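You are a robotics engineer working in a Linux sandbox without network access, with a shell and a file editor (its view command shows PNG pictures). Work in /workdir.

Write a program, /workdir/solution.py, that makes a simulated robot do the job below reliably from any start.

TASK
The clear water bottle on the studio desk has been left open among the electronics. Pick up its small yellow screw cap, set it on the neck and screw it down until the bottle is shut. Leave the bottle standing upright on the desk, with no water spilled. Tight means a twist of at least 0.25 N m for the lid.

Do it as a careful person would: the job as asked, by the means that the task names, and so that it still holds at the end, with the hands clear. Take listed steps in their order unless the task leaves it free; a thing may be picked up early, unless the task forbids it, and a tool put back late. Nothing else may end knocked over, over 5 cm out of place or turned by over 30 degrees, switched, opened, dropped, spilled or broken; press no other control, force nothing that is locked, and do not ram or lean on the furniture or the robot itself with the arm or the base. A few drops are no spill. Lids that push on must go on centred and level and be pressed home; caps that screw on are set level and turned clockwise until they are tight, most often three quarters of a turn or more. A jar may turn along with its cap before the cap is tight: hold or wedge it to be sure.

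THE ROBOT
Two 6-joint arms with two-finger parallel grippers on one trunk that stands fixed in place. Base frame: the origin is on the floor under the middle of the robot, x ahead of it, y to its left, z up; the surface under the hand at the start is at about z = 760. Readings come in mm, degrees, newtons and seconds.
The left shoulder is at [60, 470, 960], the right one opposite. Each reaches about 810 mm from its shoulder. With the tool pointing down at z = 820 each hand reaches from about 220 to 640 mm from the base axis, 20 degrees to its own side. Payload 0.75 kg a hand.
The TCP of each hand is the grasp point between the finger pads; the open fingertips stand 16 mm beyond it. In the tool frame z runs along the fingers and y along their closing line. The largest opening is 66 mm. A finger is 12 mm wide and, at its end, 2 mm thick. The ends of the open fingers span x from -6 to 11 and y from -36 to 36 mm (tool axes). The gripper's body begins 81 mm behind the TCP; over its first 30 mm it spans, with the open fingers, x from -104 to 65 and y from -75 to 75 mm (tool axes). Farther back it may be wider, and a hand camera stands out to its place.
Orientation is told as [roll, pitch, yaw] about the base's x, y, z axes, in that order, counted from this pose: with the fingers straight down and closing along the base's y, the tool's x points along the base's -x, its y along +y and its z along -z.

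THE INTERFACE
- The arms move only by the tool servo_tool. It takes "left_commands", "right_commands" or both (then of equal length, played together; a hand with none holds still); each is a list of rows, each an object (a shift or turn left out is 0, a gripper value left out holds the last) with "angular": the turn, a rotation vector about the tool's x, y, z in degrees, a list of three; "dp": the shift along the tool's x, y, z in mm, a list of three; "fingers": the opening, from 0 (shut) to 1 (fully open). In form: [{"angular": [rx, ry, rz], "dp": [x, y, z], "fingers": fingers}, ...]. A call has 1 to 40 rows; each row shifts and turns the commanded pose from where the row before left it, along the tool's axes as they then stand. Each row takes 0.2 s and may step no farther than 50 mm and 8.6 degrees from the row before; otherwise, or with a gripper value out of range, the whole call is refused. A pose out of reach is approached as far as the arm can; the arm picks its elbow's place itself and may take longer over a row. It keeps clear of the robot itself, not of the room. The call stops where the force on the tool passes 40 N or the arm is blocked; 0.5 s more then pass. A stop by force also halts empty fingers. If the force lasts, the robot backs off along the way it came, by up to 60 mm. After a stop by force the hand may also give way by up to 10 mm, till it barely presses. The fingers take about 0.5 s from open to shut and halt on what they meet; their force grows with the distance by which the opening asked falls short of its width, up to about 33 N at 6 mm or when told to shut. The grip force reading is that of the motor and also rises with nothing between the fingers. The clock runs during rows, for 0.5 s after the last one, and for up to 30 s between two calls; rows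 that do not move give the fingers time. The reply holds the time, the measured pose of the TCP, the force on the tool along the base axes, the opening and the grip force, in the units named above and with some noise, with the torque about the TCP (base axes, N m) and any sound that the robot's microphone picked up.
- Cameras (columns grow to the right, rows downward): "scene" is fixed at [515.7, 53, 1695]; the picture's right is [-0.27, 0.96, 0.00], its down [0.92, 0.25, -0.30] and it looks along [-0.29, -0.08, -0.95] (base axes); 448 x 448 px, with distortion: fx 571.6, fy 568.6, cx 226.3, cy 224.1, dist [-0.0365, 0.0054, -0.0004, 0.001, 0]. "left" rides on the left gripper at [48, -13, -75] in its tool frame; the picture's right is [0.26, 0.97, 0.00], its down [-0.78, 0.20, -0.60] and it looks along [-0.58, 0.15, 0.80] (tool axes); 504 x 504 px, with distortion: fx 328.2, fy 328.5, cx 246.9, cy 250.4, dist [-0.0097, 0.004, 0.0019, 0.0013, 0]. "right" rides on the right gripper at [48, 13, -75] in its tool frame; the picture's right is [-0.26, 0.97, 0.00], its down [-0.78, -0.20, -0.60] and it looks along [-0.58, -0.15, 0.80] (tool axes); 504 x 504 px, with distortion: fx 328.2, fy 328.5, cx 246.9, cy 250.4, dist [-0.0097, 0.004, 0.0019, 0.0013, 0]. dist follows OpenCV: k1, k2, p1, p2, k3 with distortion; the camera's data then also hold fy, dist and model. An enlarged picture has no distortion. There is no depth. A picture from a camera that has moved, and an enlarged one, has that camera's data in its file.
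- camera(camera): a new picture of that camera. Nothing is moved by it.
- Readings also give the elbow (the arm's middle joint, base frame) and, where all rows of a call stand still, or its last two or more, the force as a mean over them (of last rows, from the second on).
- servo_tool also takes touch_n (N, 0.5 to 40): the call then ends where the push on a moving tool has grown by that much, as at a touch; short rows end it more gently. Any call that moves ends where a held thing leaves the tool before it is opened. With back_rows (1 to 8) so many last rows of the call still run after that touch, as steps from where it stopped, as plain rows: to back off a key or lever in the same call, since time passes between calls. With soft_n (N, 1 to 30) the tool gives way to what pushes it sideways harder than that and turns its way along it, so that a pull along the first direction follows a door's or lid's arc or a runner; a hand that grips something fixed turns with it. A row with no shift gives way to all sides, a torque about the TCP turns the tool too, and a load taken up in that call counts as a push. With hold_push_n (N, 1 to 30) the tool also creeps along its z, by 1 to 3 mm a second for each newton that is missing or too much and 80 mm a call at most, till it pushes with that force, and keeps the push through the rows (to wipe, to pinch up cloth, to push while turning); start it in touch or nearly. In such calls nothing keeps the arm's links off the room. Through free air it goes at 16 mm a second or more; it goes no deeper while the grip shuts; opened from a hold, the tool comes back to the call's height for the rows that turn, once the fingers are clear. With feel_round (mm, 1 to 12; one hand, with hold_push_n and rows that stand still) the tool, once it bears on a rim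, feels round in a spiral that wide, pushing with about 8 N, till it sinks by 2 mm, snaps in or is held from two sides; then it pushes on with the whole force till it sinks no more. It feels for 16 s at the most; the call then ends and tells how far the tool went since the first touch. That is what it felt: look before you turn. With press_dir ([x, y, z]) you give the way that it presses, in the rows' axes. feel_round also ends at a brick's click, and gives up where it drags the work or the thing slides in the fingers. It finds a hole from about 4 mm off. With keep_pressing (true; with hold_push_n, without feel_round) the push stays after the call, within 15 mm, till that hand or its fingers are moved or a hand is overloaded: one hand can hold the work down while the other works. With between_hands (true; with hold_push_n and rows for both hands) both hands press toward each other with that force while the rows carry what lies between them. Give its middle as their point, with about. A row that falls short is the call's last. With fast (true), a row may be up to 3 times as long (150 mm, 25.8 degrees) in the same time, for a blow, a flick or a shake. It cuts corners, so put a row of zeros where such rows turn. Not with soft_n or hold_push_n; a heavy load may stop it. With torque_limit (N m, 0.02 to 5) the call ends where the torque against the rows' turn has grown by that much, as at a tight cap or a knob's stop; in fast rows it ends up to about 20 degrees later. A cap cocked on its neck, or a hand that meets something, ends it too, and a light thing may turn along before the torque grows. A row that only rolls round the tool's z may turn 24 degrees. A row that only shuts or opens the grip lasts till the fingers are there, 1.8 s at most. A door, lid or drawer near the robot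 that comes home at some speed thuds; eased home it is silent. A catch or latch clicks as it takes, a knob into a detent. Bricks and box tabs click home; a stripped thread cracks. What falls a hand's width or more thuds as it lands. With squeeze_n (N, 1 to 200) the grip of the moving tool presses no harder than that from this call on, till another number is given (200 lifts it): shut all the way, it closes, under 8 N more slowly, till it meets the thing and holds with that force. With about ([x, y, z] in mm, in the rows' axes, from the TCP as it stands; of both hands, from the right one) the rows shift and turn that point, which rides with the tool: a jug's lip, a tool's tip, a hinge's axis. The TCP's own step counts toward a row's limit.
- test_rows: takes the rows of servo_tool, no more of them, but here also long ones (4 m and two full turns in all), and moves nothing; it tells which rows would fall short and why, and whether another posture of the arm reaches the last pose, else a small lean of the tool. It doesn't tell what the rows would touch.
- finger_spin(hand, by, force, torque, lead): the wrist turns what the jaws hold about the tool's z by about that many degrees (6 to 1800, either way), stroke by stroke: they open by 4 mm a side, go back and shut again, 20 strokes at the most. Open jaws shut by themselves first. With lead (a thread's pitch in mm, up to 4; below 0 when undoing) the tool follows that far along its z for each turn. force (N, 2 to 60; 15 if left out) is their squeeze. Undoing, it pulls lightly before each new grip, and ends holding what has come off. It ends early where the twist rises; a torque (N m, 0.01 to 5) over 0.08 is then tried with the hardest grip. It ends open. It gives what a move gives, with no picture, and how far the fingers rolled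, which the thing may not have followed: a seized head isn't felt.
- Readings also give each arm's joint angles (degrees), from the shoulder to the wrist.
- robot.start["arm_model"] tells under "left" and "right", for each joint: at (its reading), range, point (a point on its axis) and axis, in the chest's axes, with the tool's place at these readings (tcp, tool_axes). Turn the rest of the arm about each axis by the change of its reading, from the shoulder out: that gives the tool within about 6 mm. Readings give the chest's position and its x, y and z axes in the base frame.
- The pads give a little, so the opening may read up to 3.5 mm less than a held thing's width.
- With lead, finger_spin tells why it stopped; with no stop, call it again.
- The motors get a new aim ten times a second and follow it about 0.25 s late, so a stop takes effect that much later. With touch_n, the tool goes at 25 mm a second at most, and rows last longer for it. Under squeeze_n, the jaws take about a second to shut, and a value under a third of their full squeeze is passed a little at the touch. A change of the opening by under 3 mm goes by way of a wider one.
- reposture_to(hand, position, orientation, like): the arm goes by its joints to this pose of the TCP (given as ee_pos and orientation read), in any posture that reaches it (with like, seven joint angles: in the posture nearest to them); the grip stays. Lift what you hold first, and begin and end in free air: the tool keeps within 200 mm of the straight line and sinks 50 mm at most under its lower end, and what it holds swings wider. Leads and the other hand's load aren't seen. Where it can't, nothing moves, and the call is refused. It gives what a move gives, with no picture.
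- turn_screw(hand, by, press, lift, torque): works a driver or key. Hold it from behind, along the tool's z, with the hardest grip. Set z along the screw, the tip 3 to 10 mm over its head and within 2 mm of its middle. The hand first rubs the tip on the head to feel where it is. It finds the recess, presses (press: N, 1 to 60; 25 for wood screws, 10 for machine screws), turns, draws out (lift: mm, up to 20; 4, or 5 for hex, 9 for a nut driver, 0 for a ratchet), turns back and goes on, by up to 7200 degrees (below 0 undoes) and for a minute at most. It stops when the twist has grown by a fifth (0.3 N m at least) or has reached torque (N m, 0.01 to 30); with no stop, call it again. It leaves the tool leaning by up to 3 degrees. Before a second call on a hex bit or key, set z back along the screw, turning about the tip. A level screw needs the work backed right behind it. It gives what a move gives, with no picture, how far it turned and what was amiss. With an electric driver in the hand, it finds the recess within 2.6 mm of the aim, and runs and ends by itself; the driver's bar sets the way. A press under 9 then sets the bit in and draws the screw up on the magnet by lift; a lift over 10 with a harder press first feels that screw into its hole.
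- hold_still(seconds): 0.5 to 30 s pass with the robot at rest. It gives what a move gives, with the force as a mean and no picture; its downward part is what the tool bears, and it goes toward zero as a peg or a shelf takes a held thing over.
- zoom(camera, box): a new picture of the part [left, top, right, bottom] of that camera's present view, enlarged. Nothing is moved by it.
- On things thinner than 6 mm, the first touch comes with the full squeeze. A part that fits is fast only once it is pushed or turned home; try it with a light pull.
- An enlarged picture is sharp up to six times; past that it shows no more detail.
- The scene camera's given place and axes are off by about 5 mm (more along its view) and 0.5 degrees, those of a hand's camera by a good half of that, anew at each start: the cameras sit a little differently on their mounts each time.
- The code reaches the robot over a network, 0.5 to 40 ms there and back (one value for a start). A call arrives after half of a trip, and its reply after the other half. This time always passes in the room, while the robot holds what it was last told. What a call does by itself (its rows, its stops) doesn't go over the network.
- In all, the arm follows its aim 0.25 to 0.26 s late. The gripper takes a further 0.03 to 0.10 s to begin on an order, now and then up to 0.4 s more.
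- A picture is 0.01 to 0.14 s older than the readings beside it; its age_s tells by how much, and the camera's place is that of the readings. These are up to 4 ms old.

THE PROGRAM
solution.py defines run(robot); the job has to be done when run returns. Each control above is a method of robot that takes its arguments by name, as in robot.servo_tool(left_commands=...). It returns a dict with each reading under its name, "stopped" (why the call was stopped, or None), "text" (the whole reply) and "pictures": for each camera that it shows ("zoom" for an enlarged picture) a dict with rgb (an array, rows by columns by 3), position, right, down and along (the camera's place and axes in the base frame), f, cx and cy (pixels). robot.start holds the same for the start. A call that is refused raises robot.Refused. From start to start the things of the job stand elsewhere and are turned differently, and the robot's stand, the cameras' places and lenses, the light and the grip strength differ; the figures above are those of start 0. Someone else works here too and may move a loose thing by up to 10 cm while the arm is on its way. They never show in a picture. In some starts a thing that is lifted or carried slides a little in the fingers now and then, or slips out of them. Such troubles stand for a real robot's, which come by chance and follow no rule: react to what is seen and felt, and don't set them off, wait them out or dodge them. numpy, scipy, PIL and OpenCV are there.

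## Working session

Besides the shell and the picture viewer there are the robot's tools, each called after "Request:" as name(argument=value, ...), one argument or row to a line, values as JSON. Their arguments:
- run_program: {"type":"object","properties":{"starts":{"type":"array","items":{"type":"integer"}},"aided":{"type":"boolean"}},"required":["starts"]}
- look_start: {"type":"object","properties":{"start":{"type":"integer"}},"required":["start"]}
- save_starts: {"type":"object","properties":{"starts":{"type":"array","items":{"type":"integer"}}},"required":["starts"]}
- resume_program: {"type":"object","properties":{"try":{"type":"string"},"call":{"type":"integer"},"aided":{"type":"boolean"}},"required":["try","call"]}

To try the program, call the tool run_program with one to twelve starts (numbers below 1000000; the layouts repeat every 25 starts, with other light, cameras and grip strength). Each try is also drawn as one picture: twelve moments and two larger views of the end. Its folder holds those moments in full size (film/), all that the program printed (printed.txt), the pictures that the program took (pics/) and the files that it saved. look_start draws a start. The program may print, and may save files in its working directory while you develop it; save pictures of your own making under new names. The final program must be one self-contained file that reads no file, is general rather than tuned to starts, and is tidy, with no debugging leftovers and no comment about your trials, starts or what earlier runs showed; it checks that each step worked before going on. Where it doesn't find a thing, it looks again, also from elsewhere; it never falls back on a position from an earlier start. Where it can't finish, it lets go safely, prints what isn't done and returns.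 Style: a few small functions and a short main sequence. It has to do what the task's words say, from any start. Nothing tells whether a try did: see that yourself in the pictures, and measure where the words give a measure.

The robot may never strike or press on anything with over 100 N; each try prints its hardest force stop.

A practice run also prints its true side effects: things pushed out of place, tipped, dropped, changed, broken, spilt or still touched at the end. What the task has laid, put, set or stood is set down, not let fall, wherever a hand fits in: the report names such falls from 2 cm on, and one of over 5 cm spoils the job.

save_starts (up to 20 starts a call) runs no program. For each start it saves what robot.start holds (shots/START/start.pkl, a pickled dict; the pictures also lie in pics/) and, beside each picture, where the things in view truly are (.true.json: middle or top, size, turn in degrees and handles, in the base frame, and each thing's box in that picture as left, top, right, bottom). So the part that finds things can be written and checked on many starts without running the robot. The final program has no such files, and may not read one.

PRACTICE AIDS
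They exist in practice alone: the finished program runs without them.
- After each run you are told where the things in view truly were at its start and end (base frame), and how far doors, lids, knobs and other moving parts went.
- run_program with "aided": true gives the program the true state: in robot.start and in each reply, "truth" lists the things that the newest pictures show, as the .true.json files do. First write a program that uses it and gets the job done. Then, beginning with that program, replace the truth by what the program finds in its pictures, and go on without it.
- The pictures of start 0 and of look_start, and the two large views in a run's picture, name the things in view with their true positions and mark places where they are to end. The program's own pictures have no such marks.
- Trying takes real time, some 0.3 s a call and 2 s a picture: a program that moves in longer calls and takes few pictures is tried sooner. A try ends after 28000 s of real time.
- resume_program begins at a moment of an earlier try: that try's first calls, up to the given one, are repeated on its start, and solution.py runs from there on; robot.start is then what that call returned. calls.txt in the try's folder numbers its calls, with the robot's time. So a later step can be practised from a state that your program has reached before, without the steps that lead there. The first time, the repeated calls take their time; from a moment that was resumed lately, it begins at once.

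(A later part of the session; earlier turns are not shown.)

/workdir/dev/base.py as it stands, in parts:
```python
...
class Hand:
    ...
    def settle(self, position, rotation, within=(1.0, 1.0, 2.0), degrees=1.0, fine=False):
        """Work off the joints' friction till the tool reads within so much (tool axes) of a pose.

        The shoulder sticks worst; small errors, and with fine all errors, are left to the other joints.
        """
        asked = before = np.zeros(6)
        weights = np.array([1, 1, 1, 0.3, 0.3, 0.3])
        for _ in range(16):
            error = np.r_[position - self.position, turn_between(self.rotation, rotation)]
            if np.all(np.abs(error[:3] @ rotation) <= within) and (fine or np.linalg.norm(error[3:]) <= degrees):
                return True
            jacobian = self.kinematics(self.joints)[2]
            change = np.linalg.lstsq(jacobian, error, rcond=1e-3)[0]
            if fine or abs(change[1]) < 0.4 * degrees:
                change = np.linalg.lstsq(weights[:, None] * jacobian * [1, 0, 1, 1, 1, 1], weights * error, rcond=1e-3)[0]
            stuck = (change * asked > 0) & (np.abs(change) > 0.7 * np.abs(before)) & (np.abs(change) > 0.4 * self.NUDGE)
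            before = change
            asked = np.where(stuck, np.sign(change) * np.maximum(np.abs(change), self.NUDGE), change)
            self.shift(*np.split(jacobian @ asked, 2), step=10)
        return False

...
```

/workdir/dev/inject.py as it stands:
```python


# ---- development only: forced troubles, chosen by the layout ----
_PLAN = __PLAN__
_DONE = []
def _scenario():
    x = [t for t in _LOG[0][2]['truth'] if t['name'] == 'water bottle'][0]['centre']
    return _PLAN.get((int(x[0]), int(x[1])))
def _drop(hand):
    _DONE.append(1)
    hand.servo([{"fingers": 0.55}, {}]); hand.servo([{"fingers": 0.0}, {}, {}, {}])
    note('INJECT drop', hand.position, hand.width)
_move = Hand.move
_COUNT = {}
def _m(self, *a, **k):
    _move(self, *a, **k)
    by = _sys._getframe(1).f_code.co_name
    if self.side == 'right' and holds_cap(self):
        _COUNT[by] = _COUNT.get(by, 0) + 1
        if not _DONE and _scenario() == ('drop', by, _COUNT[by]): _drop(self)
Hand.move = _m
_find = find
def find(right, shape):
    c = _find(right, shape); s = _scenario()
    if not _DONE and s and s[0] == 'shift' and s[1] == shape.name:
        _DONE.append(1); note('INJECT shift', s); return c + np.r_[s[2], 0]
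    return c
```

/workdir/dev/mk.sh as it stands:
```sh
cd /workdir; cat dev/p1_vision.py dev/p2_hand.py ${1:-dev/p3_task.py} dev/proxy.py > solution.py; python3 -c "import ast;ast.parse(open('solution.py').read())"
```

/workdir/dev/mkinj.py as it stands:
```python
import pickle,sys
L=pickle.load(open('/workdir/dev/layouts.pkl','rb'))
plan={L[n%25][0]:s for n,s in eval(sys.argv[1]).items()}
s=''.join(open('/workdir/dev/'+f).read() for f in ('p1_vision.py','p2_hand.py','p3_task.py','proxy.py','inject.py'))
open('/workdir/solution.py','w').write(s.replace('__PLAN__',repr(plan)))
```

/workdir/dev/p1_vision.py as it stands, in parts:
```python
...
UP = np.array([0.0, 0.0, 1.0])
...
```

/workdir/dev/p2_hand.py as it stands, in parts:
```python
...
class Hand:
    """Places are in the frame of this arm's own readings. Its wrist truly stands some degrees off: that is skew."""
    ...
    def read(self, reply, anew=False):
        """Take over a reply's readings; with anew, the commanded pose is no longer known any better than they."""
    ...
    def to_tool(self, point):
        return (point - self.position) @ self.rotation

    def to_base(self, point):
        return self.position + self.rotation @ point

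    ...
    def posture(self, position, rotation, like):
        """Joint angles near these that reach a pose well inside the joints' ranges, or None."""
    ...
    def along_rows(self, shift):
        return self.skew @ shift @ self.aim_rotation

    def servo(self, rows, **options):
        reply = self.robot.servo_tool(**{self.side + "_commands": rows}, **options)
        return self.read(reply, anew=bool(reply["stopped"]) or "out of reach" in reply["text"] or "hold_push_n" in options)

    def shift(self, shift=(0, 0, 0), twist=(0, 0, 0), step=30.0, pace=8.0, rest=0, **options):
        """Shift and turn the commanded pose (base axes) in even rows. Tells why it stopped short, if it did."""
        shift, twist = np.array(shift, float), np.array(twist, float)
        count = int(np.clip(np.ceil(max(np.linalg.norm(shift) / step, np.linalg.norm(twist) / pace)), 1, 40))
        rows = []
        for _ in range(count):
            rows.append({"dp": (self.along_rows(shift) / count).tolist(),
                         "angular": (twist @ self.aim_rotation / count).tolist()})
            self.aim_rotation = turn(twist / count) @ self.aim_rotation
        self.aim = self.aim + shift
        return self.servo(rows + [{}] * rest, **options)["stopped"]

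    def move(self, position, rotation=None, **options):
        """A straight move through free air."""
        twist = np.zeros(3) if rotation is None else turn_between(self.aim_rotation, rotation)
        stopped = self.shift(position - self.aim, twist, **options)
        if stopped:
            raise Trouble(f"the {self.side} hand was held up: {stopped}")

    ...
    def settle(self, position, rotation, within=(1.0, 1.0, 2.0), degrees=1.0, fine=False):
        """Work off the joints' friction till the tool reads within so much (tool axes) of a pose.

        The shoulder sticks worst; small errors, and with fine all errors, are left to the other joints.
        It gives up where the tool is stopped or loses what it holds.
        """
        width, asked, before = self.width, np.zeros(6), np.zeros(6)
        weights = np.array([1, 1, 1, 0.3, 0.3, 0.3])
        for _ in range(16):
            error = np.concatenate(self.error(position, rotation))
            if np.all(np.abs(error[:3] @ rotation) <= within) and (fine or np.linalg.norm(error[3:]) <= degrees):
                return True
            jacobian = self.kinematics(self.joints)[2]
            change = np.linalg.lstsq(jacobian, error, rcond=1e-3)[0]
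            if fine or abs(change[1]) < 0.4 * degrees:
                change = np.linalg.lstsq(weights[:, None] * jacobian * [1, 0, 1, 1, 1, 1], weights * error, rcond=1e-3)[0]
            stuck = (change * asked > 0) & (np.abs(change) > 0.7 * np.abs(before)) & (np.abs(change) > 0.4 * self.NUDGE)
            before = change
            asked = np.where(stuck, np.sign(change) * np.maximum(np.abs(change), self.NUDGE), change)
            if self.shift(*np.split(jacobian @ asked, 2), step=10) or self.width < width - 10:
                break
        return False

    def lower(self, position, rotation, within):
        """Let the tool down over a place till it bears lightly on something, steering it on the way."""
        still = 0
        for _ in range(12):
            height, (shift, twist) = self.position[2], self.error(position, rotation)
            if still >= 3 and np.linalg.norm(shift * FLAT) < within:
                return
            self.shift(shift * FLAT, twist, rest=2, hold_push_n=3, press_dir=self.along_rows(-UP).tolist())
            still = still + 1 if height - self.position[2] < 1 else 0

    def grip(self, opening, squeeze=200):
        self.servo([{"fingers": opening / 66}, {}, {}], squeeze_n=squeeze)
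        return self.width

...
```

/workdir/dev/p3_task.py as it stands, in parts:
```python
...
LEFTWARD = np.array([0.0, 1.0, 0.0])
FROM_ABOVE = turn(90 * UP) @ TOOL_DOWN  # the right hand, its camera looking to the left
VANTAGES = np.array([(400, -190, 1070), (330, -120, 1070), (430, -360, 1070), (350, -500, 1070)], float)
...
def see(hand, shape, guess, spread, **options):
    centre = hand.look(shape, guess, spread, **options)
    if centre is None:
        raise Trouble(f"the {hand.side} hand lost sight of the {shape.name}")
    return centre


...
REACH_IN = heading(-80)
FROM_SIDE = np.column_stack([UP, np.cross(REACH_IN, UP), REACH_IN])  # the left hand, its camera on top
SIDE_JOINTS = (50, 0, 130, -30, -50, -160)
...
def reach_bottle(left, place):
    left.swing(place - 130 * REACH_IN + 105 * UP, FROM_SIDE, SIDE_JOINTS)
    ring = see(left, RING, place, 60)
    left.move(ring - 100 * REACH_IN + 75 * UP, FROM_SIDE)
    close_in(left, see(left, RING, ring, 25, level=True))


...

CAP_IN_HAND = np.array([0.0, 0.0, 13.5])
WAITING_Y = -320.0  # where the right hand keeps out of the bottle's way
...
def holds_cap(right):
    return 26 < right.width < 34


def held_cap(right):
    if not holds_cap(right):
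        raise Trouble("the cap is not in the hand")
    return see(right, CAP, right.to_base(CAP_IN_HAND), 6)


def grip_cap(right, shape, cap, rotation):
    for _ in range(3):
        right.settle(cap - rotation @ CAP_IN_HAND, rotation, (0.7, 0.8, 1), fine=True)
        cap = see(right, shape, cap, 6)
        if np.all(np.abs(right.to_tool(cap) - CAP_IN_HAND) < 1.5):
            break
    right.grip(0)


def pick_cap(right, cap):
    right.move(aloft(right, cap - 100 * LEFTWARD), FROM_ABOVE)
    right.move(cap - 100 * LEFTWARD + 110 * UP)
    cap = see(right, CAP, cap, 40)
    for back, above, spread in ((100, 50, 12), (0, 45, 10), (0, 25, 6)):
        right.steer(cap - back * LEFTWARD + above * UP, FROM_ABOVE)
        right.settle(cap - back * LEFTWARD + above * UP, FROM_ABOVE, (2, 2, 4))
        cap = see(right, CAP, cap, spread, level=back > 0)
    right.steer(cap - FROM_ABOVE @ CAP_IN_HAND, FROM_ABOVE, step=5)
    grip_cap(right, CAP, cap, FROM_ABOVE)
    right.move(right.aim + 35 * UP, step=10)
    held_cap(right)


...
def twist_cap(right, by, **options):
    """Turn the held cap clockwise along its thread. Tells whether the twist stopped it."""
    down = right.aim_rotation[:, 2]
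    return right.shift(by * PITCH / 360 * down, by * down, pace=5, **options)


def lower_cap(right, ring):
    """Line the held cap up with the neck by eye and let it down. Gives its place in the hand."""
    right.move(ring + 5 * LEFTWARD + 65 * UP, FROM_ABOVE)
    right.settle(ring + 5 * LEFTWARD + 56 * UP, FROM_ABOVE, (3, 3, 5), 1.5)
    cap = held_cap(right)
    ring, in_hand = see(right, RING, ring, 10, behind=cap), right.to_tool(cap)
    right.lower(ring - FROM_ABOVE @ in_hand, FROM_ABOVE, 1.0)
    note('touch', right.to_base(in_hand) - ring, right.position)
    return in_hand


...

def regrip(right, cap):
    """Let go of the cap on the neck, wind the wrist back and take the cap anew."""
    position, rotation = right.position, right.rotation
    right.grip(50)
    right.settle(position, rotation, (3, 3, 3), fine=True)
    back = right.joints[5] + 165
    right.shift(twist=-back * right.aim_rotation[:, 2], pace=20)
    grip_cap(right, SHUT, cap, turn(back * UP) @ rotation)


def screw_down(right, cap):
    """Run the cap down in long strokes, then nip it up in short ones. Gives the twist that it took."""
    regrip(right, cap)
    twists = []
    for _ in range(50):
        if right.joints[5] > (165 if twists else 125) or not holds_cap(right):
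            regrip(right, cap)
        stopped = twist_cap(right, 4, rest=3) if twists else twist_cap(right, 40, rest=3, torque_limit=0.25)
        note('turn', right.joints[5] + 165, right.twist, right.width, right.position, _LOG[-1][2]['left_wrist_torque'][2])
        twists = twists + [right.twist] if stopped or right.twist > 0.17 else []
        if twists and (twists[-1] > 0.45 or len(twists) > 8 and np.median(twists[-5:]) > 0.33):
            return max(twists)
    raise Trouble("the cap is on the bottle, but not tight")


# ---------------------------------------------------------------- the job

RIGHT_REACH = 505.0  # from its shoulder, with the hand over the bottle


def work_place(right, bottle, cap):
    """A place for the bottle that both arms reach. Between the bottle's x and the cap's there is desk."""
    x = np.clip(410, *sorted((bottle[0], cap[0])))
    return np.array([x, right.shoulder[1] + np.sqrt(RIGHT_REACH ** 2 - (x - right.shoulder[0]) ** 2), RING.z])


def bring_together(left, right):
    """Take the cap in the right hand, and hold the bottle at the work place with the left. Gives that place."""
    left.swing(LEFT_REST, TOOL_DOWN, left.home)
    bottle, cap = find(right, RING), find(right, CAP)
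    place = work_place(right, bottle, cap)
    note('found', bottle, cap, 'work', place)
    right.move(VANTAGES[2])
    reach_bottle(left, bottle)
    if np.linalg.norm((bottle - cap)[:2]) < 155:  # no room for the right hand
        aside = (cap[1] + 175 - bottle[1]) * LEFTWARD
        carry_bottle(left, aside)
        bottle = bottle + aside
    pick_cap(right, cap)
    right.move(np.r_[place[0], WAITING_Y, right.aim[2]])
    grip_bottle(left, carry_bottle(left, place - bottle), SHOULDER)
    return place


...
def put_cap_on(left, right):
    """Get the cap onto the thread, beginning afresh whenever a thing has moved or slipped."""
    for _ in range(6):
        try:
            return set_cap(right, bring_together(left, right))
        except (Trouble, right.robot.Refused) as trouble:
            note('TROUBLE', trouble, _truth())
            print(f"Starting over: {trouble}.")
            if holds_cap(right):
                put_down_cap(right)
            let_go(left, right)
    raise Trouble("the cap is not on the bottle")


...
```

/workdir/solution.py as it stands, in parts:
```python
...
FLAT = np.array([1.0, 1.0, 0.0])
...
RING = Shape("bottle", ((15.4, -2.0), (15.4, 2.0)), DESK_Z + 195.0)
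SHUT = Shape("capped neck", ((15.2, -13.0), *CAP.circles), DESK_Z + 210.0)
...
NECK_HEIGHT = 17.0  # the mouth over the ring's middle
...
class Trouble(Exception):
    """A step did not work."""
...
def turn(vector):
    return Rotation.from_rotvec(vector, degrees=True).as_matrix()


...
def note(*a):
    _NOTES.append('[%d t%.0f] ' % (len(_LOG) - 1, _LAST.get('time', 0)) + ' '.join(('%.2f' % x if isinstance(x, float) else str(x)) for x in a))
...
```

```bash
cd /workdir; for s in 62 64 67; do echo == $s; grep -E "INJECT|TROUBLE|found|held_cap|grip right \(0|TEXT|seated" runs/019_start$s/notes.txt | sed -E 's/c 0\.[0-9]+ sh \[[^]]*\]//' | cut -c1-190 | head -22; done
```

```text
== 62
[12 t9] found [401.5  11.9 961.1] [ 340.8 -121.   765.8] work [401.5 -97.8 955. ]
[61 t58]   grip right (0,) {} 30.40 force 23.90
[63 t60]   held_cap r c [ 334.1 -126.6  780.7] tool [-0.5  0.3 12.4]  | w(403 52 866 t0 y-160 f760) l(334 -128 781 t2 y-90 f774)
[129 t117]    TEXT servo_tool ['stopped in row 1 (left hand): the held thing left the tool; the commanded pose is now the measured one']
[143 t132]   held_cap r c [ 399.2 -210.8 1016.3] tool [-0.6  0.2 15. ]  | w(406 -86 867 t0 y-161 f760) l(398 -211 1017 t1 y-89 f1010)
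[147 t138] INJECT drop [ 407.3  -82.7 1021.2] 0.20
[148 t138] TROUBLE the cap is not in the hand w(406 -86 867 t0 y-161 f760) l(405 -74 970 t60 y-98 f952)
[153 t147]    TEXT servo_tool ['heard: thud']
[182 t161] found [407.6 -87.2 961.2] [386.4  -2.1 766.6] work [ 407.6 -103.6  955. ]
[198 t182]    TEXT servo_tool ['stopped in row 3 (left hand): the held thing left the tool; the commanded pose is now the measured one']
[289 t258]   grip right (0,) {} 30.60 force 24.20
[291 t260]   held_cap r c [381.1  -5.2 785.3] tool [-0.1  0.2 13.4]  | w(412 169 866 t0 y-163 f760) l(381 -6 785 t2 y63 f778)
[356 t314]   held_cap r c [ 404.8 -215.5 1004.7] tool [-0.   0.1 20.1]  | w(411 -114 867 t0 y-164 f760) l(404 -215 1005 t1 y64 f998)
[358 t317]    TEXT servo_tool ['heard: thud', 'stopped in row 4 (right hand): the held thing left the tool; the commanded pose is now the measured one']
[358 t317] TROUBLE the right hand was held up: stopped in row 4 (right hand): the held thing left the tool; the commanded pose is now the measured one w(411 -114 867 t0 y-164 f760) l(397 -1 
[393 t340] found [ 412.1 -119.7  957.6] [405.3 -11.6 765.1] work [ 410.  -105.9  955. ]
[482 t416]   grip right (0,) {} 29.90 force 24.20
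[484 t418]   held_cap r c [398.3  -3.2 782.1] tool [ 0.2  0.  14.4]  | w(410 162 866 t0 y-165 f760) l(398 -6 780 t178 y-113 f773)
[529 t457]   held_cap r c [ 409.1 -219.1 1018.5] tool [ 0.   0.  14.7]  | w(410 -111 867 t0 y-164 f760) l(408 -220 1017 t179 y-113 f1010)
[534 t461]   held_cap r c [ 411.2  -99.3 1001. ] tool [ 0.   0.  16.1]  | w(410 -111 867 t0 y-164 f760) l(410 -101 999 t179 y-114 f992)
[541 t476] seated [ 3.9 -6.9 19.6] pulled [-1.7 -1.4 37.5] 29.90
[544 t480]   held_cap r c [ 411.9  -99.1 1001.8] tool [ 0.3 -0.1 16.6]  | w(410 -111 867 t0 y-164 f760) l(411 -101 1001 t175 y-114 f992)
== 64
[12 t8] found [369.2  51.1 964.4] [ 442.1 -115.8  764.5] work [ 410. -106.  955.]
[44 t43]   grip right (0,) {} 30.40 force 33.20
[46 t44]   held_cap r c [ 432.9 -123.1  778.3] tool [-0.3  0.2 13.1]  | w(356 49 866 t0 y-120 f760) l(433 -125 779 t3 y-90 f771)
[98 t90]   held_cap r c [ 409.2 -218.1 1019.9] tool [-0.4  0.2 13.2]  | w(402 -116 867 t1 y-123 f760) l(409 -220 1020 t1 y-89 f1014)
[102 t95] INJECT drop [ 409.3 -107.5 1022.9] 0.40
[103 t96] TROUBLE the cap is not in the hand w(402 -116 867 t1 y-123 f760) l(414 -106 966 t73 y-62 f943)
[108 t103]    TEXT servo_tool ['heard: thud']
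[140 t119] found [ 406.  -116.3  959.4] [678.  -35.8 748.8] work [ 410. -106.  955.]
[150 t136]    TEXT servo_tool ['right hand out of reach, approached as far as the arm can: row 5 (row 5: the arm is stretched; short by 3.0 mm and 0.0 degrees)']
[152 t138]    TEXT servo_tool ['right hand out of reach, approached as far as the arm can: row 1 (row 1: the arm is stretched; short by 25.0 mm and 0.0 degrees)']
[153 t139]    TEXT servo_tool ['right hand out of reach, approached as far as the arm can: row 1 (row 1: the arm is stretched; short by 7.0 mm and 0.0 degrees)']
[154 t140]    TEXT servo_tool ['right hand out of reach, approached as far as the arm can: row 6 (row 6: the arm is stretched; short by 10.0 mm and 1.0 degrees)']
[155 t142]    TEXT servo_tool ['right hand out of reach, approached as far as the arm can: row 7 (row 7: the arm is stretched; short by 11.0 mm and 1.0 degrees)']
[156 t143]    TEXT servo_tool ['right hand out of reach, approached as far as the arm can: row 1 (row 1: the arm is stretched; short by 9.0 mm and 1.0 degrees)']
[157 t144]    TEXT servo_tool ['right hand out of reach, approached as far as the arm can: row 1 (row 1: the arm is stretched; short by 9.0 mm and 1.0 degrees)']
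[158 t145]    TEXT servo_tool ['right hand out of reach, approached as far as the arm can: row 1 (row 1: joint 2 at its end (1 is at the shoulder); short by 9.0 mm and 1.0 degrees)']
[159 t145]    TEXT servo_tool ['right hand out of reach, approached as far as the arm can: row 1 (row 1: joint 2 at its end (1 is at the shoulder); short by 9.0 mm and 1.0 degrees)']
[160 t146]    TEXT servo_tool ['right hand out of reach, approached as far as the arm can: row 1 (row 1: joint 2 at its end (1 is at the shoulder); short by 10.0 mm and 1.0 degrees)']
[161 t147]    TEXT servo_tool ['right hand out of reach, approached as far as the arm can: row 1 (row 1: joint 2 at its end (1 is at the shoulder); short by 10.0 mm and 1.0 degrees)']
[162 t148]    TEXT servo_tool ['right hand out of reach, approached as far as the arm can: row 1 (row 1: joint 2 at its end (1 is at the shoulder); short by 9.0 mm and 1.0 degrees)']
[163 t148]    TEXT servo_tool ['right hand out of reach, approached as far as the arm can: row 1 (row 1: joint 2 at its end (1 is at the shoulder); short by 9.0 mm and 1.0 degrees)']
[164 t149]    TEXT servo_tool ['right hand out of reach, approached as far as the arm can: row 1 (row 1: joint 2 at its end (1 is at the shoulder); short by 10.0 mm and 1.0 degrees)']
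== 67
[5 t6] INJECT shift ('shift', 'bottle', (-60, 75))
[12 t8] found [286.9 159.2 967.3] [ 435.5 -110.1  766. ] work [ 410. -106.  955.]
[38 t40]   grip right (0,) {} 29.90 force 32.90
[40 t41]   held_cap r c [ 433.5 -120.4  778.6] tool [-0.7  0.2 14. ]  | w(350 82 866 t0 y-34 f760) l(435 -125 780 t2 y-90 f772)
[92 t85]   held_cap r c [ 408.3 -218.4 1011.8] tool [-0.8  0.1 19.6]  | w(481 -190 866 t0 y-28 f760) l(409 -222 1012 t1 y-90 f1005)
[93 t85] TROUBLE the right hand lost sight of the bottle w(481 -190 866 t0 y-28 f760) l(410 -222 1012 t1 y-90 f1005)
[167 t144] found [ 475.5 -191.1  959.4] [ 400.4 -331.3  766. ] work [ 410. -106.  955.]
[175 t157]    TEXT servo_tool ['stopped in row 6 (left hand): the force on the tool passed its limit at 40 N (the readings are from after the stop); the commanded pose is now the measured on
[175 t157] TROUBLE the left hand was held up: stopped in row 6 (left hand): the force on the tool passed its limit at 40 N (the readings are from after the stop); the commanded pose is now t
[234 t188] found [ 476.1 -189.6  959.5] [ 403.1 -325.8  765.1] work [ 410. -106.  955.]
[242 t202]    TEXT servo_tool ['stopped in row 6 (left hand): the force on the tool passed its limit at 40 N (the readings are from after the stop); the commanded pose is now the measured on
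[242 t202] TROUBLE the left hand was held up: stopped in row 6 (left hand): the force on the tool passed its limit at 40 N (the readings are from after the stop); the commanded pose is now t
[300 t234] found [ 477.  -189.1  960.4] [ 404.6 -323.7  765.2] work [ 410. -106.  955.]
[308 t248]    TEXT servo_tool ['stopped in row 6 (left hand): the force on the tool passed its limit at 40 N (the readings are from after the stop); the commanded pose is now the measured on
[308 t248] TROUBLE the left hand was held up: stopped in row 6 (left hand): the force on the tool passed its limit at 40 N (the readings are from after the stop); the commanded pose is now t
[366 t279] found [ 476.4 -190.   959.4] [ 402.1 -328.3  765.7] work [ 410. -106.  955.]
[374 t294]    TEXT servo_tool ['stopped in row 6 (left hand): the force on the tool passed its limit at 40 N (the readings are from after the stop); the commanded pose is now the measured on
[374 t294] TROUBLE the left hand was held up: stopped in row 6 (left hand): the force on the tool passed its limit at 40 N (the readings are from after the stop); the commanded pose is now t
[432 t325] found [ 476.7 -188.9  959.1] [ 403.1 -325.1  765.7] work [ 410. -106.  955.]
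[440 t338]    TEXT servo_tool ['stopped in row 6 (left hand): the force on the tool passed its limit at 40 N (the readings are from after the stop); the commanded pose is now the measured on
[440 t338] TROUBLE the left hand was held up: stopped in row 6 (left hand): the force on the tool passed its limit at 40 N (the readings are from after the stop); the commanded pose is now t
```

```bash
cd /workdir; cat > dev/reachmap.py <<'E'
import pickle,sys,numpy as np
src=''.join(open('/workdir/dev/'+f).read() for f in ('p1_vision.py','p2_hand.py','p3_task.py'))
exec(src)
class R: start=pickle.load(open('/workdir/runs/018_start25/calls.pkl','rb'))[0][2]
L,Rr=Hand(R,'left'),Hand(R,'right')
print('left: rows x, cols y; . ok, 1 first station fails, g grip fails')
ys=range(300,-260,-30)
print('    ',' '.join('%4d'%y for y in ys))
for x in range(240,620,30):
    out=[]
    for y in ys:
        p=np.array([x,y,955.])
        a=L.posture(p-130*REACH_IN+105*UP,FROM_SIDE,SIDE_JOINTS); b=L.posture(p-25*UP,FROM_SIDE,SIDE_JOINTS)
        out.append(('1' if a is None else '.')+('  g' if b is None else '%3d'%b[2]))
    print(x,' ',*out)
print('right, cap grip: elbow angle')
ys=range(120,-440,-30)
print('    ',' '.join('%4d'%y for y in ys))
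for x in range(240,660,30):
    out=[]
    for y in ys:
        p=np.array([x,y,778.]); b=Rr.posture(p,FROM_ABOVE,(45,40,60,0,90,-45))
        out.append('   -' if b is None else '%4d'%b[2])
    print(x,' ',*out)
print(L.limits)
E
python3 dev/reachmap.py
```

```text
left: rows x, cols y; . ok, 1 first station fails, g grip fails
      300  270  240  210  180  150  120   90   60   30    0  -30  -60  -90 -120 -150 -180 -210 -240
240   1  g 1  g 1  g 1  g .  g .  g .  g .  g .  g .  g .  g .  g .  g .  g .  g .  g .  g .  g .  g
270   1  g 1  g 1  g .  g .  g .  g .  g .  g .136 .131 .126 .120 .114 .107 .100 . 92 . 84 . 74 . 63
300   1150 1  g 1  g .149 .147 .144 .140 .136 .132 .127 .122 .116 .110 .103 . 96 . 89 . 80 . 70 . 59
330   1144 1145 1144 .143 .141 .138 .135 .131 .127 .122 .117 .112 .106 . 99 . 92 . 84 . 75 . 65 . 53
360   1138 1138 .138 .137 .135 .133 .130 .126 .122 .118 .113 .107 .101 . 95 . 87 . 79 . 70 . 59 . 45
390   1132 1132 .132 .131 .129 .127 .124 .120 .117 .112 .107 .102 . 96 . 89 . 82 . 74 . 64 . 52 .  g
420   1125 .125 .125 .124 .123 .120 .118 .114 .111 .106 .101 . 96 . 90 . 83 . 76 . 67 . 56 .  g .  g
450   1118 .119 .118 .117 .116 .114 .111 .108 .104 .100 . 95 . 90 . 83 . 76 . 68 . 59 . 46 .  g .  g
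480   1111 .111 .111 .110 .109 .107 .104 .101 . 97 . 93 . 88 . 82 . 76 . 69 . 60 . 49 .  g .  g .  g
510   .104 .104 .104 .103 .101 . 99 . 97 . 93 . 90 . 85 . 80 . 74 . 67 . 59 . 49 .  g .  g .  g .  g
540   . 96 . 96 . 95 . 95 . 93 . 91 . 88 . 85 . 81 . 77 . 71 . 65 . 57 . 47 .  g .  g .  g .  g .  g
570   . 87 . 87 . 87 . 86 . 84 . 82 . 79 . 76 . 72 . 67 . 61 . 53 .  g .  g .  g .  g .  g .  g .  g
600   . 77 . 77 . 77 . 76 . 74 . 72 . 69 . 65 . 61 . 55 . 47 .  g .  g .  g .  g .  g .  g 1  g 1  g
right, cap grip: elbow angle
      120   90   60   30    0  -30  -60  -90 -120 -150 -180 -210 -240 -270 -300 -330 -360 -390 -420
240      -   38   56   68   78   87   95  103  110  116  122  128  133  138  142  146  150  153  155
270      -    -   50   64   74   83   92   99  106  112  118  124  129  133  138  141  145  147  149
300      -    -   43   58   69   79   87   95  102  108  114  119  124  129  133  136  139  141  143
330      -    -    -   51   64   74   82   90   97  103  109  114  119  123  127  130  133  135  137
360      -    -    -   42   57   68   77   85   92   98  104  109  113  118  121  124  127  129  130
390      -    -    -    -   48   60   70   78   85   92   98  103  107  111  115  118  121  122  124
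420      -    -    -    -    -   51   62   71   79   85   91   96  101  105  108  111  114  116  117
450      -    -    -    -    -   38   52   63   71   78   84   89   94   98  101  104  107  108  110
480      -    -    -    -    -    -   39   52   62   69   76   81   86   90   94   97   99  101  102
510      -    -    -    -    -    -    -   38   50   59   66   72   78   82   85   88   91   93   94
540      -    -    -    -    -    -    -    -    -   46   55   62   68   72   76   79   82   84   85
570      -    -    -    -    -    -    -    -    -    -   39   49   56   61   65   69   72   74   75
600      -    -    -    -    -    -    -    -    -    -    -    -   39   47   52   56   60   62   63
630      -    -    -    -    -    -    -    -    -    -    -    -    -    -    -   39   44   47   49
[[-175.  175.]
 [-104.   70.]
 [   2.  178.]
 [-175.  175.]
 [-105.  126.]
 [-175.  175.]]
```

```bash
cd /workdir; python3 - <<'E'
def rep(s,a,b):
    assert s.count(a)==1,(a,s.count(a)); return s.replace(a,b)
p='dev/p2_hand.py'; s=open(p).read()
s=rep(s,"""        self.aim = self.aim + shift
        return self.servo(rows + [{}] * rest, **options)["stopped"]
""","""        self.aim, width = self.aim + shift, self.width
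        stopped = self.servo(rows + [{}] * rest, **options)["stopped"]
        return "it lost what it held" if self.width < width - 10 else stopped
""")
s=rep(s,"""        It gives up where the tool is stopped or loses what it holds.
        \"\"\"
        width, asked, before = self.width, np.zeros(6), np.zeros(6)
""","""        \"\"\"
        asked = before = np.zeros(6)
""")
s=rep(s,"""            if self.shift(*np.split(jacobian @ asked, 2), step=10) or self.width < width - 10:
""","""            if self.shift(*np.split(jacobian @ asked, 2), step=10):
""")
s=rep(s,"""            self.shift(shift * FLAT, twist, rest=2, hold_push_n=3, press_dir=self.along_rows(-UP).tolist())
""","""            if self.shift(shift * FLAT, twist, rest=2, hold_push_n=3, press_dir=self.along_rows(-UP).tolist()):
                return
""")
open(p,'w').write(s)
p='dev/p3_task.py'; s=open(p).read()
s=rep(s,"CAP_IN_HAND = np.array([0.0, 0.0, 13.5])","CAP_IN_HAND = np.array([0.0, 0.0, 11.5])")
s=rep(s,"""def pick_cap(right, cap):
""","""def pick_cap(right, cap):
    if right.posture(cap, FROM_ABOVE, right.joints) is None:
        raise Trouble("the cap lies out of the right arm's reach")
""")
old=s[s.index("def lower_cap"):s.index("def screw_down")]
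new='''def regrip(right, cap):
    """Let go of the cap on the neck, wind the wrist back and take the cap anew."""
    position, rotation = right.position, right.rotation
    right.grip(50)
    right.settle(position, rotation, (3, 3, 3), fine=True)
    back = right.joints[5] + 165
    right.shift(twist=-back * right.aim_rotation[:, 2], pace=20)
    grip_cap(right, SHUT, cap, turn(back * UP) @ rotation)


def lower_cap(right, ring):
    """Line the held cap up with the neck by eye and let it down. Gives its place in the hand."""
    right.move(ring + 5 * LEFTWARD + 63 * UP, FROM_ABOVE)
    right.settle(ring + 5 * LEFTWARD + 54 * UP, FROM_ABOVE, (3, 3, 5), 1.5)
    cap = held_cap(right)
    ring, in_hand = see(right, RING, ring, 10, behind=cap), right.to_tool(cap)
    right.lower(ring - FROM_ABOVE @ in_hand, FROM_ABOVE, 1.0)
    note('touch', right.to_base(in_hand) - ring, right.position)
    if holds_cap(right):
        return in_hand
    regrip(right, ring + NECK_HEIGHT * UP)  # it has slipped out right over the neck
    return CAP_IN_HAND


def set_cap(right, place):
    """Start the cap on the thread; a light pull tells that it has caught. Gives the cap's place."""
    right.move(np.r_[right.aim[:2], place[2] + 75])
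    right.move(place - 110 * LEFTWARD + 75 * UP)
    ring = see(right, RING, place, 40, behind=held_cap(right))
    for attempt in range(4):
        in_hand = lower_cap(right, ring)
        if attempt:
            right.servo([{}] * 5, hold_push_n=5, feel_round=5)
        twist_cap(right, 120, hold_push_n=3, torque_limit=0.25, about=in_hand.tolist())
        cap = right.to_base(in_hand)
        right.servo([{}] * 15, hold_push_n=3, press_dir=right.along_rows(UP).tolist())
        note('seated', cap - ring, 'pulled', right.to_base(in_hand) - cap, right.width)
        if (right.to_base(in_hand) - cap)[2] < 6 or not holds_cap(right):
            regrip(right, cap)
            return cap
    raise Trouble("the cap doesn't take the thread")


'''
s=s.replace(old,new)
s=rep(s,"""    regrip(right, cap)
    twists = []
""","""    twists = []
""")
s=rep(s,"""            break
    right.grip(0)
""","""            break
    right.grip(0)
    if not holds_cap(right):
        raise Trouble("the right hand missed the cap")
""")
s=rep(s,"""    place = work_place(right, bottle, cap)
    note('found', bottle, cap, 'work', place)
    right.move(VANTAGES[2])
    reach_bottle(left, bottle)
    if np.linalg.norm((bottle - cap)[:2]) < 155:  # no room for the right hand
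""","""    right.move(VANTAGES[2])
    reach_bottle(left, bottle)
    bottle = find(right, RING)  # it may have been moved in the meantime
    place = work_place(right, bottle, cap)
    note('found', bottle, cap, 'work', place)
    if np.linalg.norm((bottle - cap)[:2]) < 155 or bottle[1] < cap[1]:  # no room for the right hand
""")
s=rep(s,"for _ in range(6):\n        try:","for _ in range(5):\n        try:")
open(p,'w').write(s)
p='dev/inject.py'; s=open(p).read()
s+='''_shift = Hand.shift
def _sh(self, *a, **k):
    by = _sys._getframe(1).f_code.co_name
    if self.side == 'right' and by == 'lower' and not _DONE:
        _COUNT[by] = _COUNT.get(by, 0) + 1
        if _scenario() == ('drop', by, _COUNT[by]):
            _drop(self); return 'it lost what it held'
    return _shift(self, *a, **k)
Hand.shift = _sh
'''
open(p,'w').write(s)
E
python3 dev/mkinj.py "{92:('shift','bottle',(-60,75)), 89:('drop','lower',2), 81:('drop','lower',3), 90:('shift','bottle',(50,50)), 78:('shift','cap',(30,-25))}"; python3 -c "import ast;ast.parse(open('solution.py').read())"
```

```text
(no output)
```

Request:
run_program(
  starts=[92,89,81,90,78],
  aided=true,
)

```text
start 92: the program ran to its end; ended at 155 s after 145 calls; force stops 0; side effects: none; picture: runs/020_start92/film.png
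truly, at the start (base frame, mm): water bottle middle [350.0, 82.0, 866.0], turned -34.0 degrees; lid middle [440.0, -120.0, 766.0], turned -90.0 degrees
truly, at the end (base frame, mm): water bottle middle [409.0, -123.0, 866.0], turned -39.0 degrees; lid middle [409.0, -123.0, 970.0], turned -16.0 degrees; space bar middle [685.0, 26.0, 767.0], slid to -0.0 (shut 0.0, open 1.0); keypad full-stop key middle [688.0, -219.0, 767.0], slid to -0.0 (shut 0.0, open 1.0); keypad zero key middle [688.0, -192.0, 767.0], slid to -0.0 (shut 0.0, open 1.0); keypad enter key middle [688.0, -238.0, 767.0], slid to -0.0 (shut 0.0, open 1.0); right arrow key middle [687.0, -160.0, 767.0], slid to -0.0 (shut 0.0, open 1.0); down arrow key middle [687.0, -142.0, 767.0], slid to -0.0 (shut 0.0, open 1.0); alt key middle [683.0, 101.0, 767.0], slid to -0.0 (shut 0.0, open 1.0); left arrow key middle [687.0, -124.0, 767.0], slid to -0.0 (shut 0.0, open 1.0); keypad three key middle [706.0, -219.0, 767.0], slid to -0.0 (shut 0.0, open 1.0); keypad two key middle [706.0, -201.0, 767.0], slid to -0.0 (shut 0.0, open 1.0); letter b key middle [703.0, 40.0, 767.0], slid to -0.0 (shut 0.0, open 1.0); keypad one key middle [706.0, -183.0, 767.0], slid to -0.0 (shut 0.0, open 1.0); fn key middle [683.0, 124.0, 767.0], slid to -0.0 (shut 0.0, open 1.0); letter v key middle [702.0, 58.0, 767.0], slid to -0.0 (shut 0.0, open 1.0)
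truly, parts that move: keypad zero key slides from 0 (shut) to 1 (open) mm: -0 at the start, -0 to -0 on the way, -0 at the end; right arrow key slides from 0 (shut) to 1 (open) mm: -0 at the start, -0 to -0 on the way, -0 at the end; keypad full-stop key slides from 0 (shut) to 1 (open) mm: -0 at the start, -0 to -0 on the way, -0 at the end; down arrow key slides from 0 (shut) to 1 (open) mm: -0 at the start, -0 to -0 on the way, -0 at the end; keypad enter key slides from 0 (shut) to 1 (open) mm: -0 at the start, -0 to -0 on the way, -0 at the end; left arrow key slides from 0 (shut) to 1 (open) mm: -0 at the start, -0 to -0 on the way, -0 at the end; second control key slides from 0 (shut) to 1 (open) mm: -0 at the start, -0 to -0 on the way, -0 at the end; keypad one key slides from 0 (shut) to 1 (open) mm: -0 at the start, -0 to -0 on the way, -0 at the end
The bottle is shut and stands upright; the last twist read 0.45 N m.

start 89: the program ran to its end; ended at 302 s after 302 calls; force stops 0; side effects: none; picture: runs/020_start89/film.png
truly, at the start (base frame, mm): water bottle middle [356.0, 49.0, 866.0], turned -120.0 degrees; lid middle [440.0, -120.0, 766.0], turned -90.0 degrees
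truly, at the end (base frame, mm): water bottle middle [398.0, -120.0, 866.0], turned -123.0 degrees; lid middle [398.0, -120.0, 970.0], turned 4.0 degrees; keypad full-stop key middle [688.0, -219.0, 767.0], slid to -0.0 (shut 0.0, open 1.0); keypad zero key middle [688.0, -192.0, 767.0], slid to -0.0 (shut 0.0, open 1.0); right arrow key middle [687.0, -160.0, 767.0], slid to -0.0 (shut 0.0, open 1.0); down arrow key middle [687.0, -142.0, 767.0], slid to -0.0 (shut 0.0, open 1.0); left arrow key middle [687.0, -124.0, 767.0], slid to -0.0 (shut 0.0, open 1.0); space bar middle [685.0, 26.0, 767.0], slid to -0.0 (shut 0.0, open 1.0); keypad two key middle [706.0, -201.0, 767.0], slid to -0.0 (shut 0.0, open 1.0); keypad three key middle [706.0, -219.0, 767.0], slid to -0.0 (shut 0.0, open 1.0); keypad one key middle [706.0, -183.0, 767.0], slid to -0.0 (shut 0.0, open 1.0); second control key middle [686.0, -97.0, 767.0], slid to -0.0 (shut 0.0, open 1.0); second alt key middle [686.0, -49.0, 767.0], slid to -0.0 (shut 0.0, open 1.0); up arrow key middle [705.0, -142.0, 767.0], slid to -0.0 (shut 0.0, open 1.0); alt key middle [683.0, 101.0, 767.0], slid to -0.0 (shut 0.0, open 1.0); menu key middle [686.0, -72.0, 767.0], slid to -0.0 (shut 0.0, open 1.0)
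truly, parts that move: keypad zero key slides from 0 (shut) to 1 (open) mm: -0 at the start, -0 to -0 on the way, -0 at the end; right arrow key slides from 0 (shut) to 1 (open) mm: -0 at the start, -0 to -0 on the way, -0 at the end; keypad full-stop key slides from 0 (shut) to 1 (open) mm: -0 at the start, -0 to -0 on the way, -0 at the end; down arrow key slides from 0 (shut) to 1 (open) mm: -0 at the start, -0 to -0 on the way, -0 at the end; keypad enter key slides from 0 (shut) to 1 (open) mm: -0 at the start, -0 to -0 on the way, -0 at the end; left arrow key slides from 0 (shut) to 1 (open) mm: -0 at the start, -0 to -0 on the way, -0 at the end; second control key slides from 0 (shut) to 1 (open) mm: -0 at the start, -0 to -0 on the way, -0 at the end; keypad one key slides from 0 (shut) to 1 (open) mm: -0 at the start, -0 to -0 on the way, -0 at the end
Starting over: the right hand lost sight of the cap.
The bottle is shut and stands upright; the last twist read 0.50 N m.

start 81: the program ran to its end; ended at 138 s after 124 calls; force stops 0; side effects: none; picture: runs/020_start81/film.png
truly, at the start (base frame, mm): water bottle middle [427.0, 29.0, 866.0], turned -151.0 degrees; lid middle [340.0, -120.0, 766.0], turned -90.0 degrees; alt key middle [583.0, 101.0, 767.0], slid to -0.0 (shut 0.0, open 1.0); fn key middle [583.0, 124.0, 767.0], slid to -0.0 (shut 0.0, open 1.0); control key middle [583.0, 149.0, 767.0], slid to -0.0 (shut 0.0, open 1.0)
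truly, at the end (base frame, mm): water bottle middle [404.0, -115.0, 866.0], turned -149.0 degrees; lid middle [404.0, -115.0, 970.0], turned 5.0 degrees; keypad full-stop key middle [588.0, -219.0, 767.0], slid to -0.0 (shut 0.0, open 1.0); keypad zero key middle [588.0, -192.0, 767.0], slid to -0.0 (shut 0.0, open 1.0); keypad enter key middle [588.0, -238.0, 767.0], slid to -0.0 (shut 0.0, open 1.0); right arrow key middle [587.0, -160.0, 767.0], slid to -0.0 (shut 0.0, open 1.0); down arrow key middle [587.0, -142.0, 767.0], slid to -0.0 (shut 0.0, open 1.0); keypad two key middle [606.0, -201.0, 767.0], slid to -0.0 (shut 0.0, open 1.0); keypad three key middle [606.0, -219.0, 767.0], slid to -0.0 (shut 0.0, open 1.0); keypad one key middle [606.0, -183.0, 767.0], slid to -0.0 (shut 0.0, open 1.0); keypad tab key middle [606.0, -237.0, 767.0], slid to -0.0 (shut 0.0, open 1.0); left arrow key middle [587.0, -124.0, 767.0], slid to -0.0 (shut 0.0, open 1.0); up arrow key middle [605.0, -142.0, 767.0], slid to -0.0 (shut 0.0, open 1.0); second control key middle [586.0, -97.0, 767.0], slid to -0.0 (shut 0.0, open 1.0); keypad five key middle [624.0, -201.0, 768.0], slid to -0.0 (shut 0.0, open 1.0); keypad six key middle [624.0, -219.0, 768.0], slid to -0.0 (shut 0.0, open 1.0)
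truly, parts that move: alt key slides from 0 (shut) to 1 (open) mm: -0 at the start, -0 to -0 on the way, -0 at the end; fn key slides from 0 (shut) to 1 (open) mm: -0 at the start, -0 to -0 on the way, -0 at the end; control key slides from 0 (shut) to 1 (open) mm: -0 at the start, -0 to -0 on the way, -0 at the end; shift key slides from 0 (shut) to 1 (open) mm: -0 at the start, -0 to -0 on the way, -0 at the end; second control key slides from 0 (shut) to 1 (open) mm: -0 at the start, -0 to -0 on the way, -0 at the end; menu key slides from 0 (shut) to 1 (open) mm: -0 at the start, -0 to -0 on the way, -0 at the end; left arrow key slides from 0 (shut) to 1 (open) mm: -0 at the start, -0 to -0 on the way, -0 at the end; second alt key slides from 0 (shut) to 1 (open) mm: -0 at the start, -0 to -0 on the way, -0 at the end
The bottle is shut and stands upright; the last twist read 0.49 N m.

start 90: the program ran to its end; ended at 187 s after 177 calls; force stops 0; side effects: none; picture: runs/020_start90/film.png
truly, at the start (base frame, mm): water bottle middle [369.0, 10.0, 866.0], turned 172.0 degrees; lid middle [390.0, -120.0, 766.0], turned -90.0 degrees; keypad full-stop key middle [638.0, -219.0, 767.0], slid to -0.0 (shut 0.0, open 1.0); keypad enter key middle [638.0, -237.0, 767.0], slid to -0.0 (shut 0.0, open 1.0); keypad zero key middle [638.0, -192.0, 767.0], slid to -0.0 (shut 0.0, open 1.0); right arrow key middle [637.0, -160.0, 767.0], slid to -0.0 (shut 0.0, open 1.0); down arrow key middle [637.0, -142.0, 767.0], slid to -0.0 (shut 0.0, open 1.0); left arrow key middle [637.0, -124.0, 767.0], slid to -0.0 (shut 0.0, open 1.0); keypad three key middle [656.0, -219.0, 767.0], slid to -0.0 (shut 0.0, open 1.0); keypad tab key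 middle [656.0, -237.0, 767.0], slid to -0.0 (shut 0.0, open 1.0); keypad two key middle [656.0, -201.0, 767.0], slid to -0.0 (shut 0.0, open 1.0); keypad one key middle [656.0, -183.0, 767.0], slid to -0.0 (shut 0.0, open 1.0); second control key middle [636.0, -96.0, 767.0], slid to -0.0 (shut 0.0, open 1.0); up arrow key middle [655.0, -142.0, 767.0], slid to -0.0 (shut 0.0, open 1.0)
truly, at the end (base frame, mm): water bottle middle [383.0, -109.0, 866.0], turned 174.0 degrees; lid middle [383.0, -109.0, 970.0], turned 10.0 degrees; keypad zero key middle [638.0, -192.0, 767.0], slid to -0.0 (shut 0.0, open 1.0); keypad full-stop key middle [638.0, -219.0, 767.0], slid to -0.0 (shut 0.0, open 1.0); right arrow key middle [637.0, -160.0, 767.0], slid to -0.0 (shut 0.0, open 1.0); keypad enter key middle [638.0, -237.0, 767.0], slid to -0.0 (shut 0.0, open 1.0); down arrow key middle [637.0, -142.0, 767.0], slid to -0.0 (shut 0.0, open 1.0); left arrow key middle [637.0, -124.0, 767.0], slid to -0.0 (shut 0.0, open 1.0); keypad two key middle [656.0, -201.0, 767.0], slid to -0.0 (shut 0.0, open 1.0); keypad one key middle [656.0, -183.0, 767.0], slid to -0.0 (shut 0.0, open 1.0); second control key middle [636.0, -96.0, 767.0], slid to -0.0 (shut 0.0, open 1.0); keypad three key middle [656.0, -219.0, 767.0], slid to -0.0 (shut 0.0, open 1.0); keypad tab key middle [656.0, -237.0, 767.0], slid to -0.0 (shut 0.0, open 1.0); up arrow key middle [655.0, -142.0, 767.0], slid to -0.0 (shut 0.0, open 1.0); menu key middle [636.0, -71.0, 767.0], slid to -0.0 (shut 0.0, open 1.0); space bar middle [635.0, 26.0, 767.0], slid to -0.0 (shut 0.0, open 1.0)
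truly, parts that move: keypad full-stop key slides from 0 (shut) to 1 (open) mm: -0 at the start, -0 to -0 on the way, -0 at the end; keypad enter key slides from 0 (shut) to 1 (open) mm: -0 at the start, -0 to -0 on the way, -0 at the end; keypad zero key slides from 0 (shut) to 1 (open) mm: -0 at the start, -0 to -0 on the way, -0 at the end; right arrow key slides from 0 (shut) to 1 (open) mm: -0 at the start, -0 to -0 on the way, -0 at the end; down arrow key slides from 0 (shut) to 1 (open) mm: -0 at the start, -0 to -0 on the way, -0 at the end; left arrow key slides from 0 (shut) to 1 (open) mm: -0 at the start, -0 to -0 on the way, -0 at the end; keypad three key slides from 0 (shut) to 1 (open) mm: -0 at the start, -0 to -0 on the way, -0 at the end; keypad tab key slides from 0 (shut) to 1 (open) mm: -0 at the start, -0 to -0 on the way, -0 at the end
Starting over: the left hand lost sight of the bottle.
The bottle is shut and stands upright; the last twist read 0.49 N m.

start 78: the program ran to its end; ended at 170 s after 152 calls; force stops 0; side effects: none; picture: runs/020_start78/film.png
truly, at the start (base frame, mm): water bottle middle [438.0, 72.0, 866.0], turned -157.0 degrees; lid middle [490.0, -170.0, 766.0], turned -90.0 degrees
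truly, at the end (base frame, mm): water bottle middle [434.0, -137.0, 866.0], turned -173.0 degrees; lid middle [434.0, -137.0, 970.0], turned -13.0 degrees; keypad zero key middle [738.0, -242.0, 767.0], slid to -0.0 (shut 0.0, open 1.0); right arrow key middle [737.0, -210.0, 767.0], slid to -0.0 (shut 0.0, open 1.0); down arrow key middle [737.0, -192.0, 767.0], slid to -0.0 (shut 0.0, open 1.0); left arrow key middle [737.0, -174.0, 767.0], slid to -0.0 (shut 0.0, open 1.0); second control key middle [736.0, -147.0, 767.0], slid to -0.0 (shut 0.0, open 1.0); menu key middle [736.0, -122.0, 767.0], slid to -0.0 (shut 0.0, open 1.0); up arrow key middle [755.0, -192.0, 767.0], slid to -0.0 (shut 0.0, open 1.0); second alt key middle [736.0, -99.0, 767.0], slid to -0.0 (shut 0.0, open 1.0); second shift key middle [754.0, -135.0, 767.0], slid to -0.0 (shut 0.0, open 1.0); space bar middle [735.0, -24.0, 767.0], slid to -0.0 (shut 0.0, open 1.0); alt key middle [733.0, 51.0, 767.0], slid to -0.0 (shut 0.0, open 1.0); slash key middle [754.0, -101.0, 767.0], slid to -0.0 (shut 0.0, open 1.0); fn key middle [733.0, 74.0, 767.0], slid to -0.0 (shut 0.0, open 1.0); enter key middle [772.0, -139.0, 768.0], slid to -0.0 (shut 0.0, open 1.0)
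truly, parts that move: down arrow key slides from 0 (shut) to 1 (open) mm: -0 at the start, -0 to -0 on the way, -0 at the end; left arrow key slides from 0 (shut) to 1 (open) mm: -0 at the start, -0 to -0 on the way, -0 at the end; right arrow key slides from 0 (shut) to 1 (open) mm: -0 at the start, -0 to -0 on the way, -0 at the end; second control key slides from 0 (shut) to 1 (open) mm: -0 at the start, -0 to -0 on the way, -0 at the end; keypad zero key slides from 0 (shut) to 1 (open) mm: -0 at the start, -0 to -0 on the way, -0 at the end; menu key slides from 0 (shut) to 1 (open) mm: -0 at the start, -0 to -0 on the way, -0 at the end; main click button slides from 0 (shut) to 1 (open) mm: -0 at the start, -0 to -0 on the way, -0 at the end; keypad enter key slides from 0 (shut) to 1 (open) mm: -0 at the start, -0 to -0 on the way, -0 at the end
Starting over: it found no way there; nothing moved.
The bottle is shut and stands upright; the last twist read 0.50 N m.
```

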